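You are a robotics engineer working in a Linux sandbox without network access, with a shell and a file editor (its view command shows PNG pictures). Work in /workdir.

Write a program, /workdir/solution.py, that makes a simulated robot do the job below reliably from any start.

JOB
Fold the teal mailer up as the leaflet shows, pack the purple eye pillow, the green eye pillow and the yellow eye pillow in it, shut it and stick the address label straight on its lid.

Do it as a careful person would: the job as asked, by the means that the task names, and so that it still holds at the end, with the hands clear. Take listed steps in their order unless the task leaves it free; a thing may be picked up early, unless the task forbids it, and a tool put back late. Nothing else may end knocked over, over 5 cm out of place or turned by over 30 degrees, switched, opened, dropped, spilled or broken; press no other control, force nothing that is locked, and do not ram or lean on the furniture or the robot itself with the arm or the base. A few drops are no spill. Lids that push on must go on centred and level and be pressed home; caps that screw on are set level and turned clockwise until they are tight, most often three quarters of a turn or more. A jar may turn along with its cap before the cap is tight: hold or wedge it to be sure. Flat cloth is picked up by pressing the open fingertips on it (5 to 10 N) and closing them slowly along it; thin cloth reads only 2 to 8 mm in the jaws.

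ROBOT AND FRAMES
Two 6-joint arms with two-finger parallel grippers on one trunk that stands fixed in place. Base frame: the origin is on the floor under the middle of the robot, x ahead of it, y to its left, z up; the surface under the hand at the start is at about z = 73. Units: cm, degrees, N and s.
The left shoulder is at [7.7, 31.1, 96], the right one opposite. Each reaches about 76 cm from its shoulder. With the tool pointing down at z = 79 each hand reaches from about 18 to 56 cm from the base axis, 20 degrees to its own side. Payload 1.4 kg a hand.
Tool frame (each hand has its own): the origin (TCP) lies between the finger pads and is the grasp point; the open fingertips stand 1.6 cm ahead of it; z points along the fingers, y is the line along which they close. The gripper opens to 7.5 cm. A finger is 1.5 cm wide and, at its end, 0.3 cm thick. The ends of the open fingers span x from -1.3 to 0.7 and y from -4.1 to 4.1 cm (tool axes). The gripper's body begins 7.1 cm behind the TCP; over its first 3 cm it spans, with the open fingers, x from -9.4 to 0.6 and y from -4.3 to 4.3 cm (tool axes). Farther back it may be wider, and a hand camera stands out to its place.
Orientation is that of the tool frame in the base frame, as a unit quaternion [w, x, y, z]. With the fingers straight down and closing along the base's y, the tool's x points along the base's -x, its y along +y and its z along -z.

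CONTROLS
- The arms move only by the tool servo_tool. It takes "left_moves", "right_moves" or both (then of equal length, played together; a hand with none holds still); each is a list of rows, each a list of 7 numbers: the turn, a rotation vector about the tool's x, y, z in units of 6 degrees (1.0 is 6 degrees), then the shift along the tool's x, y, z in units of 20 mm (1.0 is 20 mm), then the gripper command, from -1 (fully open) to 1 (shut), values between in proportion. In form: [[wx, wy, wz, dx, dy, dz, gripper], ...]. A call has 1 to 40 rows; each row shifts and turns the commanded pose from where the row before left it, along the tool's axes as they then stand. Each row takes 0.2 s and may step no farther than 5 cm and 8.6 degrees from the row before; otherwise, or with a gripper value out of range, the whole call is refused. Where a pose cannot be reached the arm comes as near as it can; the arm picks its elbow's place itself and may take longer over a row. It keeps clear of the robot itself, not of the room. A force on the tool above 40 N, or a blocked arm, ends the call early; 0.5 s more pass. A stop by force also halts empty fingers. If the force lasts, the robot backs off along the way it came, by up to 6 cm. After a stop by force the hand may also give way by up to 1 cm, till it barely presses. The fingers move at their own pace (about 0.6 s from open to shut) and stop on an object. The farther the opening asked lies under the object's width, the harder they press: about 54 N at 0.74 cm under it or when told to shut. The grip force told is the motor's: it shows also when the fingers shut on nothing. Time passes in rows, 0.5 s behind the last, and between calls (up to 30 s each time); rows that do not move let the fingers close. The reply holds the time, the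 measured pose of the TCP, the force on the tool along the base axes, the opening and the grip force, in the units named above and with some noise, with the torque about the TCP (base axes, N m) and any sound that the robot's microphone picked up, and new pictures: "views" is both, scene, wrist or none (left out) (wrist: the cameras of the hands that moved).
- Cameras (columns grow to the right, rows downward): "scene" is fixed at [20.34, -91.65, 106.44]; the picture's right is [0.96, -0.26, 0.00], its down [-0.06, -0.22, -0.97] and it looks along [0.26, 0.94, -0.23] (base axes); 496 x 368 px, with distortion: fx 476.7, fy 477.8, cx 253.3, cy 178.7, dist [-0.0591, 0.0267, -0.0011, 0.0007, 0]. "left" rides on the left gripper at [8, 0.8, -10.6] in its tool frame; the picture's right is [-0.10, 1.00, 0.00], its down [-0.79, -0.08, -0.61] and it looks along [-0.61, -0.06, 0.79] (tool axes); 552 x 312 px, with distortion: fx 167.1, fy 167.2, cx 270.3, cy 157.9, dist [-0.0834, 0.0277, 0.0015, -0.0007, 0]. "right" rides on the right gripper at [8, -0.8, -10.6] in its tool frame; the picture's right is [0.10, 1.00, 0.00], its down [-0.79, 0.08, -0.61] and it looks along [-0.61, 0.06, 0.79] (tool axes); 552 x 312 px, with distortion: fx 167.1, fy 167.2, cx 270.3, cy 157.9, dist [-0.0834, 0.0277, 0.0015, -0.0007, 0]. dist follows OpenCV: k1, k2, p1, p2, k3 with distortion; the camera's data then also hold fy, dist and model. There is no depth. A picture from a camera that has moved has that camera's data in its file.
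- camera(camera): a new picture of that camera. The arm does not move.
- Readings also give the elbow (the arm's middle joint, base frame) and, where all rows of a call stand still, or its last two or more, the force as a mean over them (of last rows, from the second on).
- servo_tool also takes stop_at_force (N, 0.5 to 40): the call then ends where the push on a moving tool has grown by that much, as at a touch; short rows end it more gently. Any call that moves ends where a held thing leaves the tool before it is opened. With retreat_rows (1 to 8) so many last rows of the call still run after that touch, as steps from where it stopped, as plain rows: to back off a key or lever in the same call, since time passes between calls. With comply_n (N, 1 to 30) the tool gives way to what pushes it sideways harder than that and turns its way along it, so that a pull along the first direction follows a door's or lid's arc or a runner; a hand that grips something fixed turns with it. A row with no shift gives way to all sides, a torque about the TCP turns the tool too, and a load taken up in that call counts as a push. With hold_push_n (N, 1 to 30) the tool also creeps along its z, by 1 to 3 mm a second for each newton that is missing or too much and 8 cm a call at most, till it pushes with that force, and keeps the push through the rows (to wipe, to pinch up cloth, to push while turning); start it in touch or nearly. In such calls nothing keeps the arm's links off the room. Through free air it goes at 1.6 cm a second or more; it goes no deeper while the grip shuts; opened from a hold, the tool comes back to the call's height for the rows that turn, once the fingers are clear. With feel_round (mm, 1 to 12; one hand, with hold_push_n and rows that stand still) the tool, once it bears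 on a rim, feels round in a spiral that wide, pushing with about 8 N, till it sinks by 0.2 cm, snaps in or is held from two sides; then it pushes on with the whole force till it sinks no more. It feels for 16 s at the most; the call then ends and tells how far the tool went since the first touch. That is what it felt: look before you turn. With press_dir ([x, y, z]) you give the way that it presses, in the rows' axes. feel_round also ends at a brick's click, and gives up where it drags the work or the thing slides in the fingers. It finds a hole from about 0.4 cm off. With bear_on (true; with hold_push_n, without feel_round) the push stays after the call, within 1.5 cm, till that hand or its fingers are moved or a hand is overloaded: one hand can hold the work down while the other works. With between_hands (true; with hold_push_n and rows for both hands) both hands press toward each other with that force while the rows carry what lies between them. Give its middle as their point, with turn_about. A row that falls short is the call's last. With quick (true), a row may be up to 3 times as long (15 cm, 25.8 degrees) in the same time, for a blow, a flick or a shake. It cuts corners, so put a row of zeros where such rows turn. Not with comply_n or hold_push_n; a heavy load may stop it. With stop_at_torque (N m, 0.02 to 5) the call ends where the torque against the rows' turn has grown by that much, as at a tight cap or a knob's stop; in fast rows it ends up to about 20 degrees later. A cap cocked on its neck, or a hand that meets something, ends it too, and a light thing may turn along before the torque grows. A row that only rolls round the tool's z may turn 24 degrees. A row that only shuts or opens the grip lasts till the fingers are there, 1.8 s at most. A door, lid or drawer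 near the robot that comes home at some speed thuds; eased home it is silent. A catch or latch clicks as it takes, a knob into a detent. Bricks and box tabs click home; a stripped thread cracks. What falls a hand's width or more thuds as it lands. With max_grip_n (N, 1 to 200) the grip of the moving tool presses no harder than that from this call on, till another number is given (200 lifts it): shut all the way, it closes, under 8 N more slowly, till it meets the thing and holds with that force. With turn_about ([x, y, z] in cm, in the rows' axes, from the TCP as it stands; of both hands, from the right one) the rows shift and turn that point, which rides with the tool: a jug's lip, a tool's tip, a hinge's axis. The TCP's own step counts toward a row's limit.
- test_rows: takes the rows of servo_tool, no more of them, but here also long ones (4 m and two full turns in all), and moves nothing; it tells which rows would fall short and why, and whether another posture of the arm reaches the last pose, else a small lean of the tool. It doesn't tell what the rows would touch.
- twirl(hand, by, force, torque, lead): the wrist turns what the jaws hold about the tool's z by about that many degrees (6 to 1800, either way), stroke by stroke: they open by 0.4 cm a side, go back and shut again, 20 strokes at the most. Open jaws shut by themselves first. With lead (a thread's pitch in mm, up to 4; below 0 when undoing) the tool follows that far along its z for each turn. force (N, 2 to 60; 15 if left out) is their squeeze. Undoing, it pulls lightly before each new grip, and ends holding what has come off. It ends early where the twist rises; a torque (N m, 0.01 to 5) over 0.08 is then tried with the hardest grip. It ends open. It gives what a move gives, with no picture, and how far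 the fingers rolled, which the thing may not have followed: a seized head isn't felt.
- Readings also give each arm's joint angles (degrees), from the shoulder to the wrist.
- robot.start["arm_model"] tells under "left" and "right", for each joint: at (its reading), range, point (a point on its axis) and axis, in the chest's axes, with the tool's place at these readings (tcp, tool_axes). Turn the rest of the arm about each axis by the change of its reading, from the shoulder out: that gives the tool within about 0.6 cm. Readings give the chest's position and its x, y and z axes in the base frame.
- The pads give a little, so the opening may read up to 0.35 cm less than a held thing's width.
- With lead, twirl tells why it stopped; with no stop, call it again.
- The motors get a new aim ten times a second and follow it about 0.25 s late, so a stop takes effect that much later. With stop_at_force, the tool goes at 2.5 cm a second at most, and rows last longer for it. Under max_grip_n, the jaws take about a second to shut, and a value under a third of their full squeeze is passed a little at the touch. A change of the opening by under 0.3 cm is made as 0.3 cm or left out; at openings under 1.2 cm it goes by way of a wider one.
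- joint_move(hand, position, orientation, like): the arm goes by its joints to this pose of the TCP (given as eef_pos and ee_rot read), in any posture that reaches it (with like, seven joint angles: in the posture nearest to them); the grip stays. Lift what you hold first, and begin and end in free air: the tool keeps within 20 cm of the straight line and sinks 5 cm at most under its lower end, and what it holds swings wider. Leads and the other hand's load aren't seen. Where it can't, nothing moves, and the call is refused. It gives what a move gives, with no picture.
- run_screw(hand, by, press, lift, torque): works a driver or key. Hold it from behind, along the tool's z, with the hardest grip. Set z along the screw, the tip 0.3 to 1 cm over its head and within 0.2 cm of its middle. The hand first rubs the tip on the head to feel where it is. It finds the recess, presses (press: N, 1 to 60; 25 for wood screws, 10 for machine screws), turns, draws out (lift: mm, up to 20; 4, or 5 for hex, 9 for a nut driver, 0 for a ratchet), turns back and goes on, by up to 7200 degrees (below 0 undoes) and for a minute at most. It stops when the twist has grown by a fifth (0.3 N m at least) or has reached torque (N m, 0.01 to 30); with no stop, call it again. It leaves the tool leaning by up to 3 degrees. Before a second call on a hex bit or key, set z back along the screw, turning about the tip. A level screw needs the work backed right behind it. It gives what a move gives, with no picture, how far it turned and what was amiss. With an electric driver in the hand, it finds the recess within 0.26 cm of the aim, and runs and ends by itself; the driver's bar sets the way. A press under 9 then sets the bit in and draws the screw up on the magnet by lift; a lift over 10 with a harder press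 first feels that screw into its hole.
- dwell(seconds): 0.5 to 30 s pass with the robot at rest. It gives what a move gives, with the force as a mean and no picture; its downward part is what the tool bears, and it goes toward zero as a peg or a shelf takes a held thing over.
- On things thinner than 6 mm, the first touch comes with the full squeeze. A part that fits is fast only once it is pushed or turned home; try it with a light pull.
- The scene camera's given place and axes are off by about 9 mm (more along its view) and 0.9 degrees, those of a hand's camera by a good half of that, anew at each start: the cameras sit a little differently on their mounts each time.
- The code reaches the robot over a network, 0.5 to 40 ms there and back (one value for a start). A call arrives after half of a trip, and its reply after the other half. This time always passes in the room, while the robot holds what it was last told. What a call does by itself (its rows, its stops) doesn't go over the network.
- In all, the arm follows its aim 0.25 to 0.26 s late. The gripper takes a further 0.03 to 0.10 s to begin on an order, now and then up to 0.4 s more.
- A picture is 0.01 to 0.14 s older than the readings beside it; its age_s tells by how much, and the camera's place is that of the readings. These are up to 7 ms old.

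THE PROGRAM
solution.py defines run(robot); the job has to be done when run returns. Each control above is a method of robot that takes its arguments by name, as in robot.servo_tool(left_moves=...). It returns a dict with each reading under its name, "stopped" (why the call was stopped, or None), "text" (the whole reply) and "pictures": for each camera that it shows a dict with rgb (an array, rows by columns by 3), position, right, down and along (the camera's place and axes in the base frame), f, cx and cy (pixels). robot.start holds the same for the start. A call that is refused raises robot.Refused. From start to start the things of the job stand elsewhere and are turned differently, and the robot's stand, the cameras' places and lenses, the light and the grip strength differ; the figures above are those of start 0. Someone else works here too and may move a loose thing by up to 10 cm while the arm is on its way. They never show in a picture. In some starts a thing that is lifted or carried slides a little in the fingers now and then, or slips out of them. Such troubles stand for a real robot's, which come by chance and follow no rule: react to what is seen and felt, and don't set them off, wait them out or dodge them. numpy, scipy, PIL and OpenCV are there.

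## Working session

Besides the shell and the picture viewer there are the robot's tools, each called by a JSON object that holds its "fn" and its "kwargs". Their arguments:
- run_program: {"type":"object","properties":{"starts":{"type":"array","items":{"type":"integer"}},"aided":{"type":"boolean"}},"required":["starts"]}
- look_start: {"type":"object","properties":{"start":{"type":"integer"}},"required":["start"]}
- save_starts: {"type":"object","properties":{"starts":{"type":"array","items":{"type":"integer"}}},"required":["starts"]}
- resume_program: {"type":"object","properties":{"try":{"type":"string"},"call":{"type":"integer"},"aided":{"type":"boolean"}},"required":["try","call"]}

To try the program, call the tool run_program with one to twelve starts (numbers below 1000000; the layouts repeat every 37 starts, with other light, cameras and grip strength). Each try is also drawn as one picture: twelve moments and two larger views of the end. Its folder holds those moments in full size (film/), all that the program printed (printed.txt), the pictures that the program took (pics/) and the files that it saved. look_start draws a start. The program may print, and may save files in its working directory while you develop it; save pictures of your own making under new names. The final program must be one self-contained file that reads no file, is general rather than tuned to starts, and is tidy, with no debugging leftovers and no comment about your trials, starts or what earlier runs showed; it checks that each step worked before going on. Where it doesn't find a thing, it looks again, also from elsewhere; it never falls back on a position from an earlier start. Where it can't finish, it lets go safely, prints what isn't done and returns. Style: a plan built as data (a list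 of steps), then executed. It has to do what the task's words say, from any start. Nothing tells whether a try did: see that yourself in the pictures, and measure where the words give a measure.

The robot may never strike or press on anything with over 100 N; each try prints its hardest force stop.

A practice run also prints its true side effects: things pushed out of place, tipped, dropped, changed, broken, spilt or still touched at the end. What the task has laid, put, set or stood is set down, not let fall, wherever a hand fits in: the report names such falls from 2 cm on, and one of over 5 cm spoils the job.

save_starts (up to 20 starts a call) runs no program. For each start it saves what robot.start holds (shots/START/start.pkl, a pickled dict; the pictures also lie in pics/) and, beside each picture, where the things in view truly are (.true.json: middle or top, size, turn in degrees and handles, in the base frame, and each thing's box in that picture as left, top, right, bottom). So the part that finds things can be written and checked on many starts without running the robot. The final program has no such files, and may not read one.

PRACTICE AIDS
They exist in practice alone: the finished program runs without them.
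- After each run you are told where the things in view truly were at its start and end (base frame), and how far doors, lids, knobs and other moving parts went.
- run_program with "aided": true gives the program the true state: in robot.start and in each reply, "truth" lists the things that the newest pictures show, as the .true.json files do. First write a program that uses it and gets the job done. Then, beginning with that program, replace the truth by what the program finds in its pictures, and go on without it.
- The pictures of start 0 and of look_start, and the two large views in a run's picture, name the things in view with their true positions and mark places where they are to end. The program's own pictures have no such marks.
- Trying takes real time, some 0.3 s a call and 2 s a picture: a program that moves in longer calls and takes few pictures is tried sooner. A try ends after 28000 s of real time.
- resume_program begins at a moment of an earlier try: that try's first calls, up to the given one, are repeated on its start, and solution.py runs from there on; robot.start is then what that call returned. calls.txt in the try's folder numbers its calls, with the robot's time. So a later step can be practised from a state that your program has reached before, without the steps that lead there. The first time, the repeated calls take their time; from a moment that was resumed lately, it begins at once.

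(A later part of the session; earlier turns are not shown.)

View /workdir/v/a.png

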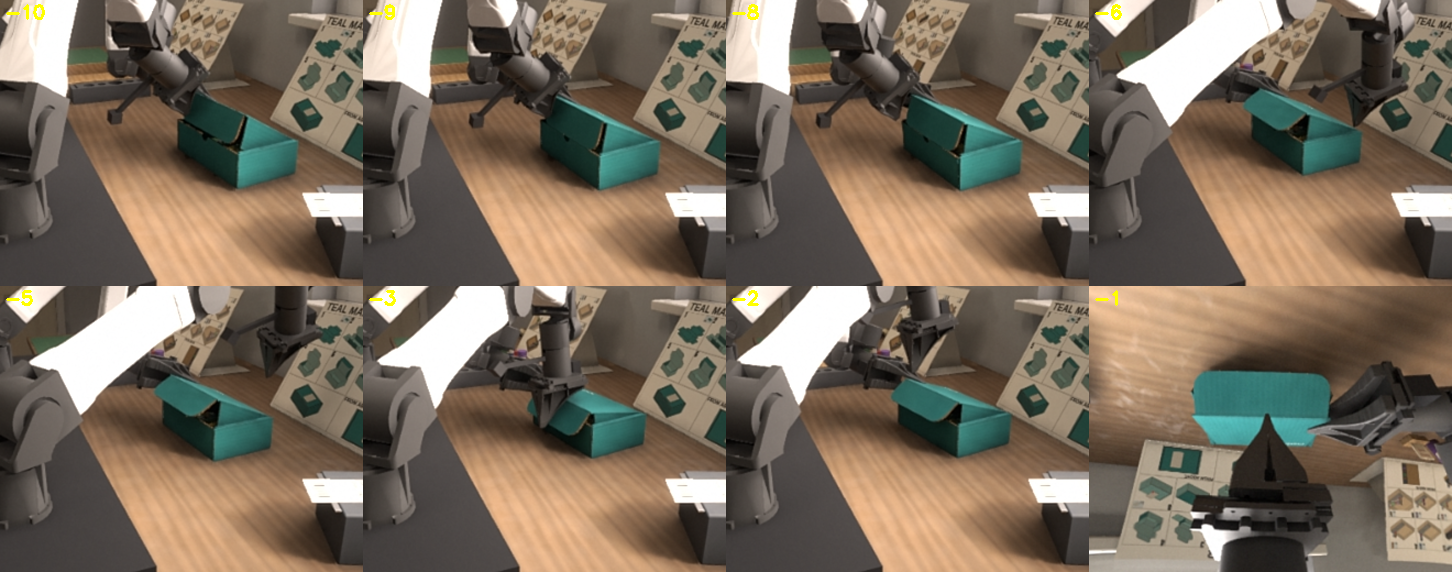

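```bash
cd /workdir; ls; wc -l *.py; cat core.py
```

```text
__pycache__
ba.py
box.py
cal.py
cal2.py
cam.py
colfit.py
core.py
crop.py
dp.py
ex.py
fit.py
fitk.py
flat.py
kin.py
last.sh
lay.py
lg.sh
lib.py
mock.py
mont.py
old
ops.py
pics
poses.pkl
runs
shots
solution.py
start0
tab.py
tab2.py
tips.py
v
   24 ba.py
   45 box.py
   43 cal.py
   48 cal2.py
   20 cam.py
   23 colfit.py
  226 core.py
    8 crop.py
   37 dp.py
   15 ex.py
   66 fit.py
   18 fitk.py
   19 flat.py
   41 kin.py
   36 lay.py
  104 lib.py
   34 mock.py
   12 mont.py
  296 ops.py
    6 solution.py
   18 tab.py
   24 tab2.py
   39 tips.py
 1202 total
import numpy as np, cv2, pickle, time, glob, copy, re
from scipy.spatial.transform import Rotation as Rot
from scipy.spatial import cKDTree
LOG=None
def log(*a):
    global LOG
    if LOG is None: LOG=open('log.txt','w')
    np.set_printoptions(precision=2,suppress=True,linewidth=220)
    print(*[round(float(x),2) if isinstance(x,float) else x for x in a],file=LOG,flush=True)
EX,EY,EZ=np.eye(3); O3=np.zeros(3)
HANDS=('left','right'); SIDE={'left':1,'right':-1}; OTHER={'left':'right','right':'left'}
def A(*v): return np.array(v,float)
def sind(a): return np.sin(np.radians(a))
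def cosd(a): return np.cos(np.radians(a))
def rv(v): return Rot.from_rotvec(np.asarray(v,float)).as_matrix()
def logR(R): return Rot.from_matrix(R).as_rotvec()
def unit(v): v=np.asarray(v,float); return v/np.linalg.norm(v,axis=-1,keepdims=True)
def rot(axis,deg): return rv(np.multiply.outer(np.radians(deg),unit(axis)))
def quat(q): return Rot.from_quat([q[1],q[2],q[3],q[0]]).as_matrix()
def cross(a,b): return np.cross(a,b)
def tr(R): return np.swapaxes(R,-1,-2)
def mv(R,v): return (R@np.asarray(v,float)[...,None])[...,0]
def frame(z,x=None,y=None):
    z=unit(z)
    if x is not None: x=np.asarray(x,float); x=unit(x-z*(x@z)); y=cross(z,x)
    else: y=np.asarray(y,float); y=unit(y-z*(y@z)); x=cross(y,z)
    return np.column_stack([x,y,z])
KP=A(80,80,80,10,10,10)
RANGE=A((-148,173),(-88,118),(2,175),(-88,88),(2,178),(-118,118))
PLAY=A(.22,.32,.3,.28,.3,.25)
WRIST=A(4.4,0,16.63); FORE=A(-6,0,24.5)
def hand_balls(o,k):
    S=[]
    for s in(-1,1):
        for z,xm,th in((1.3,-.9,.35),(0,-1.6,.6),(-1.5,-2.6,1.0),(-3,-4,1.4),(-4.5,-5.6,1.9),(-6,-7.6,2.4)):
            r=max(th/2,.3); S+=[(x,s*(o/2+th/2),z,r,0) for x in np.linspace(xm+r,.6-r,max(2,int((.6-xm)/1.2)))]
    S+=[(x,y,-8.6,1.6,1) for x in(-7.9,-5.5,-3.3,-.9) for y in(-3.3,-1.1,1.1,3.3)]
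    S+=[(-4.4,0,z,3,2) for z in(-12,-14.5,-17,-19)]+[(x,0,-11,1,3) for x in(0,2,4,6)]+[(8.5,.8*k,-11.2,1.8,3)]
    return np.array(S)
NAMES=['finger','plate','motor','camera','wrist','forearm','upper']
class Arm:
    def __init__(s,start,h):
        s.k=SIDE[h]; s.base=A(*start['chest position'])+A(6,30*s.k,0); s.x=np.zeros(24); s.dp=O3; s.dR=np.eye(3)
    def chain(s,q):
        q=np.moveaxis(q,-1,0); R1=rot(EZ,-s.k*q[0]); R2,R3,R4=(R1@rot(EY,a) for a in np.cumsum(q[1:4],0)); R5=R4@rot(EX,s.k*(90-q[4])); R=R5@rot(EZ,-s.k*q[5])
        P2=s.base+2*R1[...,0]; P3=P2+26.4*R2[...,2]; P4=P3+R3@FORE; P5=P4+7.39*R4[...,2]
        return P5+R@WRIST,R,np.stack([P2*0+s.base,P2,P3,P4,P5,P5],-2),np.stack([-s.k*R1[...,2],R1[...,1],R1[...,1],R1[...,1],-s.k*R4[...,0],-s.k*R[...,2]],-2)
    def inverse(s,p,R):
        C=p-R@WRIST-s.base; yaw=np.degrees(np.arctan2(C[...,1],C[...,0])); M=rot(EZ,-yaw)@R
        pitch=np.degrees(np.arctan2(M[...,0,2],M[...,2,2])+np.pi/4)%360-45
        r=np.hypot(C[...,0],C[...,1])-2-7.39*sind(pitch); z=C[...,2]-7.39*cosd(pitch); L=np.linalg.norm(FORE)
        bend=np.arccos(np.clip((r*r+z*z-26.4**2-L*L)/(2*26.4*L),-1,1))
        q2=np.degrees(np.arctan2(r,z)-np.arctan2(L*np.sin(bend),26.4+L*np.cos(bend))); q3=np.degrees(bend-np.arctan2(FORE[0],FORE[2]))
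        return np.stack([-s.k*yaw,q2,q3,pitch-q2-q3,90+s.k*np.degrees(np.arcsin(np.clip(M[...,1,2],-1,1))),-s.k*np.degrees(np.arctan2(M[...,1,0],M[...,1,1]))],-1)
    def model(s,q,x):
        p,R,P,Ax=s.chain(q+x[:6]+x[18:24]*(q-A(30,40,95,40,90,0))/57); B=rv(np.radians(x[15:18])); R=B@R; o=s.base-4.1*EZ
        return o+x[12:15]+(p-o)@B.T+R@x[6:9],R@rv(np.radians(x[9:12]))
    def true(s,q): p,R=s.model(q,s.x); return p+s.dp,s.dR@R
    def solve(s,p,R):
        pn,Rn=p,R
        for _ in range(6):
            q=s.inverse(pn,Rn); pt,Rt=s.true(q); pn=pn+p-pt; Rn=R@tr(Rt)@Rn
        return q
    def nearest(s,p,R,at=O3):
        """as solve, but within the joints' ranges: the point `at` keeps its place and the orientation gives"""
        q=s.solve(p,R); lo,hi=RANGE[:,0]+2.5,RANGE[:,1]-2.5; lo[2]=24
        if ((q>=lo)&(q<=hi)).all(): return q
        for _ in range(12):
            q=np.clip(q,lo,hi); pt,Rt=s.true(q); _,_,P,Ax=s.chain(q); x=pt+Rt@at
            e=np.concatenate([p+R@at-x,2*logR(R@tr(Rt))],-1); J=np.concatenate([cross(Ax,x[...,None,:]-P),2*Ax],-1); free=np.ones(q.shape,bool)
            for _ in range(3):
                K=J*free[...,None]; d=np.linalg.solve(K@tr(K)+.02*np.eye(6),K@e[...,None])[...,0]; free&=~((q<=lo)&(d<0)|(q>=hi)&(d>0))
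            q=q+np.clip(np.degrees(d)*free,-15,15)
        return np.clip(q,lo,hi)
    def miss(s,q,p,R,at=O3):
        pt,Rt=s.true(q); return np.max(np.linalg.norm(p+R@at-pt-Rt@at,axis=-1)),np.degrees(np.max(np.linalg.norm(logR(R@tr(Rt)),axis=-1)))
    def margin(s,q):
        m=np.minimum(q-RANGE[:,0],RANGE[:,1]-q); m[...,2]=np.minimum(m[...,2],q[...,2]-25); return m
    def sag(s,q,F,at,T=O3):
        p,R,P,Ax=s.chain(q); return np.degrees((mv(cross(Ax,(p+mv(R,at))[...,None,:]-P),F)/100+mv(Ax,T))/KP)
    def balls(s,q,o):
        p,R=s.true(q); _,_,P,Ax=s.chain(q); H=hand_balls(o,s.k); t=np.linspace(0,1,8)[:,None]; P=P[...,None,:]; Ax=Ax[...,None,:]
        d=unit(P[...,3,:,:]-P[...,2,:,:]); k=P[...,2,:,:]+d*1.4+cross(d,Ax[...,2,:,:])*5.8
        C=np.concatenate([p[...,None,:]+H[:,:3]@tr(R),P[...,4,:,:]+s.k*5.45*Ax[...,4,:,:],P[...,3,:,:],k+(P[...,3,:,:]-k)*t,P[...,1,:,:]+(P[...,2,:,:]-P[...,1,:,:])*t],-2)
        return C,np.r_[H[:,3],3.4,4,[3.3]*8,[3.8]*8],np.r_[H[:,4],4,4,[5]*8,[6]*8].astype(int)
class W:
    """waypoint: tool point `at` at p, orientation R, opening o, pushing with F"""
    def __init__(s,p,R,o=None,at=O3,F=O3,T=O3,joint=False,card=None): s.card=card;s.joint=joint;s.p=np.array(p,float);s.R=R;s.o=o;s.at=np.array(at,float);s.F=np.array(F,float);s.T=np.array(T,float)
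    def point(s,at=O3): return s.p+s.R@(np.asarray(at,float)-s.at)
    def but(s,d=O3,**k):
        w=copy.copy(s); w.p=w.p+d; w.joint=False
        for a,v in k.items(): setattr(w,a,np.array(v,float) if a in('F','T','p') else v)
        return w
class Block:
    def __init__(s,c,yaw,size,room=1.,lean=0): s.c=A(*c); s.R=rot(EZ,yaw)@rot(EY,lean); s.half=A(*size)/2; s.room=room; s.yaw=yaw
    def distance(s,P):
        d=np.abs((P-s.c)@s.R)-s.half; return np.linalg.norm(np.maximum(d,0),axis=-1)+np.minimum(d.max(-1),0)
def tip(y=0.,x=-.2): return A(x,y,1.6)
def gaps(arm,q,o,other=None,cloud=None,fingers=False,blocks={}):
    """room to spare, by kind: all above 0 is good"""
    q=np.atleast_2d(q); C,r,n=arm.balls(q,o); m=arm.margin(q).min(0); out={'q%d'%(m.argmin()+1):(m.min()-4)/3}
    def put(name,D,sel): D=np.where(sel,D,99).min(0); out[name+':'+NAMES[n[D.argmin()]]]=D.min()
    put('table',C[...,2]-r-74.2,n>0)
    put('shelf',np.hypot(np.maximum(C[...,0]-16.5,0),np.maximum(C[...,2]-83.4,0))-r-2,n<5)
    put('shoulder',np.linalg.norm(np.maximum(np.abs(np.abs(C)-A(8,30,90))-A(7,5,9),0),axis=-1)-r-2,n<4)
    if other is not None: put('arm',(np.linalg.norm(C[:,:,None]-other[0],axis=-1)-other[1]).min(-1)-r-2.2,n>=0)
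    for k,c in (cloud or {}).items(): put(k,cKDTree(c).query(C)[0]-r-.5,n>=(0 if fingers else 1))
    for k,b in blocks.items(): put(k,b.distance(C)-r-b.room,n>=0)
    return out
def worst(g,lim=0): return ' '.join(f'{k}={v:.1f}' for k,v in sorted(g.items(),key=lambda e:e[1]) if v<lim)
SKIP=('pictures','text','truth','arm_model')
class Bot:
    def __init__(s,robot):
        s.r=robot; s.last=robot.start; s.mock=type(robot).__name__=='Mock'
        if s.mock: KP[:]=1e5; PLAY[:]=0
        s.arm={h:Arm(robot.start,h) for h in HANDS}
        s.clicks=0; s.cmd={}; s.way={}; s.qw={}; s.truth={}; s.t0=time.time(); s.rec=[]; s.mem={}; s.hist=[]; s.mount={}; s.watch=None; s.lead={}; s.trim={}
        for h in HANDS: s.sync(h); s.way[h].o=7.5
        s.note(robot.start)
        if s.last['clock']>0:
            best=None
            for f in sorted(glob.glob('/workdir/runs/*/state2.pkl'))[::-1]:
                for e in pickle.load(open(f,'rb')):
                    if abs(e['last']['clock']-s.last['clock'])<.35 and all(np.abs(np.array(e['last'][h+'_eef_pos'])-s.last[h+'_eef_pos']).max()<.25 for h in HANDS): best=e
                if best: break
            if best: s.__dict__.update({k:v for k,v in best.items() if k!='last'})
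            log('resumed',best is not None)
    def save(s):
        if s.mock: return
        s.hist.append(copy.deepcopy(dict(last={k:v for k,v in s.last.items() if k not in SKIP},**{k:getattr(s,k) for k in('cmd','way','qw','mem','arm','mount','lead','trim')})))
        pickle.dump(s.hist,open('state2.pkl','wb'))
    def note(s,r):
        if r.get('truth'): s.pillows=[t for t in r['truth'] if t['name']=='eye pillow']
        for t in r.get('truth') or []: s.truth[t['name'].replace('teal mailer ','')]=t
    def read(s,h): return np.array(s.last[h+'_eef_pos']),quat(s.last[h+'_ee_rot'])
    def q(s,h): return s.arm[h].inverse(*s.read(h))
    def pose(s,h): return s.arm[h].true(s.q(h))
    def point(s,h,at): p,R=s.pose(h); return p+R@at
    def force(s,h): return np.array(s.last[h+'_ft_force'])
    def push(s,h,at=None):
        """force at the tool point from the joints' lag"""
        a=s.arm[h]; q=s.q(h); qc=a.inverse(*s.cmd[h]); p,R,P,Ax=a.chain(q)
        J=cross(Ax,p+R@(s.way[h].at if at is None else at)-P)/100; w=A(1,1,1,3,3,3)
        return np.linalg.lstsq(J*w[:,None],np.radians(qc-q)*KP*w,rcond=None)[0]
    def sync(s,h):
        o=s.way[h].o if h in s.way else None
        s.cmd[h]=s.read(h); s.qw[h]=s.q(h); s.way[h]=W(*s.pose(h),o); s.lead[h]=np.zeros(6); s.trim[h]=np.zeros(6)
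    def rebase(s,h):
        """after the arm's model changed"""
        w=s.way[h]; p,R=s.arm[h].true(s.qw[h]); s.way[h]=w.but(p=p+R@w.at,R=R)
    def took(s,r):
        s.last=r; s.note(r); s.clicks=getattr(s,'clicks',0)+r['text'].count('click')
        extra=[l for l in r['text'].split('\n') if l and not l.startswith(('left_','right_','clock','chest','left joints','right joints','stops so far'))]
        if extra or r['stopped']: log('   !!',r['stopped'] or extra)
        return r
    def path(s,way,speed,turn):
        """joint angles, loaded joint angles and opening, row by row"""
        n=len(next(iter(way.values()))); cur={h:s.way[h] for h in way}; q={h:s.qw[h] for h in way}; out={h:([],[],[]) for h in way}
        for i in range(n):
            k=1; end={}
            for h in way:
                a,b=cur[h],way[h][i]; end[h]=s.arm[h].nearest(b.point(),b.R,b.at)
                if b.o is None: b=way[h][i]=b.but(o=a.o)
                k=max(k,np.abs(end[h]-q[h]).max()/max(turn,40)*5,np.linalg.norm(b.p-a.point(b.at))/speed*5,np.degrees(np.linalg.norm(logR(a.R.T@b.R)))/turn*5,np.linalg.norm(b.F-a.F)/4)
            k=int(np.ceil(k-1e-3)); t=np.arange(1,k+1)[:,None]/k
            for h in way:
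                a,b=cur[h],way[h][i]; arm=s.arm[h]; R=a.R@rv(logR(a.R.T@b.R)*t)
                p=a.point(b.at)*(1-t)+b.p*t-R@b.at; Q=q[h]+(end[h]-q[h])*t if b.joint else arm.nearest(p,R,b.at); miss=arm.miss(end[h],b.point(),b.R,b.at)
                if s.watch: s.watch(h,Q,b)
                if miss[1]>1.5 or miss[0]>.1: (print if s.mock else log)('   near limit',h,b.p.round(),np.round(miss,1),end[h].round())
                if not s.mock and (miss[0]>1 or miss[1]>15): raise RuntimeError('unreachable')
                if b.joint: s.trim[h]=np.zeros(6)
                lead=[]
                for d in np.diff(Q,axis=0,prepend=[q[h]]): s.lead[h]=np.clip(s.lead[h]+1.5*d,-PLAY,PLAY); lead.append(s.lead[h])
                out[h][0].extend(Q); out[h][1].extend(Q+lead+s.trim[h]+arm.sag(Q,a.F*(1-t),a.at,a.T*(1-t))+arm.sag(Q,b.F*t,b.at,b.T*t)); out[h][2].extend([b.o]*k)
                cur[h]=b; q[h]=end[h]
        return out,cur,q
    def rows(s,goals):
        """the rows that lead through these commanded poses, and for each row the goal that it serves"""
        out={h:[] for h in goals}; cmd={h:s.cmd[h] for h in goals}; serves=[]
        for i in range(len(next(iter(goals.values())))):
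            step={h:(g[i][0]-cmd[h][0],logR(cmd[h][1].T@g[i][1])) for h,g in goals.items()}
            m=int(max(max(np.linalg.norm(d)/4.8,np.degrees(np.linalg.norm(w))/8.4) for d,w in step.values()))+1; serves+=[i]*m
            for h,(d,w) in step.items():
                out[h]+=[[float(x) for x in(*(np.degrees(w)/6/m),*((cmd[h][1]@rv(w*l/m)).T@d/m/2),np.clip(1-goals[h][i][2]/3.75,-1,1))] for l in range(m)]
                cmd[h]=goals[h][i][:2]
        return out,serves
    def move(s,speed=10,turn=35,hold=0,**kw):
        way={h:kw.pop(h) for h in HANDS if h in kw}; way={h:list(w) if isinstance(w,(list,tuple)) else [w] for h,w in way.items()}
        path,cur,q=s.path(way,speed,turn); goals={h:list(zip(*s.arm[h].chain(np.array(path[h][1]))[:2],path[h][2])) for h in way}
        goals={h:g+g[-1:]*hold for h,g in goals.items()}; kept=dict(s.cmd); s.sounds=[]; bad=False
        for attempt in range(6):
            rows,serves=s.rows(goals)
            for a in range(0,len(serves),40):
                r=s.took(s.r.servo_tool(**{h+'_moves':rows[h][a:a+40] for h in goals},**kw))
                bad=r['stopped'] or 'out of reach' in r['text']
                if bad: break
            if 'held thing' not in (r['stopped'] or ''): break
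            i=serves[min(a+int(re.search(r'row (\d+)',r['stopped'])[1])-1,len(serves)-1)]; goals={h:g[i:] for h,g in goals.items()}; n=len(next(iter(goals.values())))
            for h in HANDS: s.cmd[h]=s.read(h); goals.setdefault(h,[(*kept[h],s.way[h].o)]*n)
        s.way.update(cur); s.qw.update(q); s.cmd.update({h:g[-1][:2] for h,g in goals.items()})
        if bad:
            for h in (HANDS if r['stopped'] else way): s.sync(h)
        s.save()
        if 'out of reach' in r['text']: raise RuntimeError('fell short')
        return not bad
    def settle(s,h,tol=.12):
        w=s.way[h]
        for i in range(3):
            p,R=s.pose(h); miss=max(np.linalg.norm(p+R@w.at-w.p),np.linalg.norm(logR(R@w.R.T))*10); log('    settle',h,p+R@w.at-w.p,np.degrees(logR(R@w.R.T)))
            if miss<tol: break
            s.trim[h]=s.trim[h]+s.qw[h]-s.q(h); s.move(**{h:w.but()})
    def wait(s,t): s.took(s.r.dwell(seconds=t)); s.save()
    def look(s,cam):
        r=s.r.camera(camera=cam); s.note(r)
        s.rec.append(dict(cam=cam,pic=r['pictures'][cam],read={k:v for k,v in s.last.items() if k not in SKIP},truth=r.get('truth')))
        pickle.dump(s.rec,open('rec.pkl','wb'))
        return r['pictures'][cam]
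    def state(s,tag='',cams=('scene',),hands=HANDS):
        s.truth={}
        for c in cams: s.look(c)
        m=s.truth.get('teal mailer',{})
        log(f'[{tag}] t={s.last["clock"]} n={len(s.rec)}',m.get('centre'),m.get('yaw'),m.get('tilt'),' '.join(''.join(w[0] for w in k.split())+('' if 'wing' not in k else 'g')+'=%d'%round(v['now']) for k,v in sorted(s.truth.items()) if 'now' in v and abs(v['now'])>1))
        for h in hands:
            w=s.way[h]; p,R=s.pose(h)
            log('    ',h,'err',p+R@w.at-w.p,np.degrees(logR(R@w.R.T)).round(1),'push',s.push(h).round(1),'o',s.last[h+'_opening'],s.last[h+'_grip_force'],'q',s.q(h).round())
```

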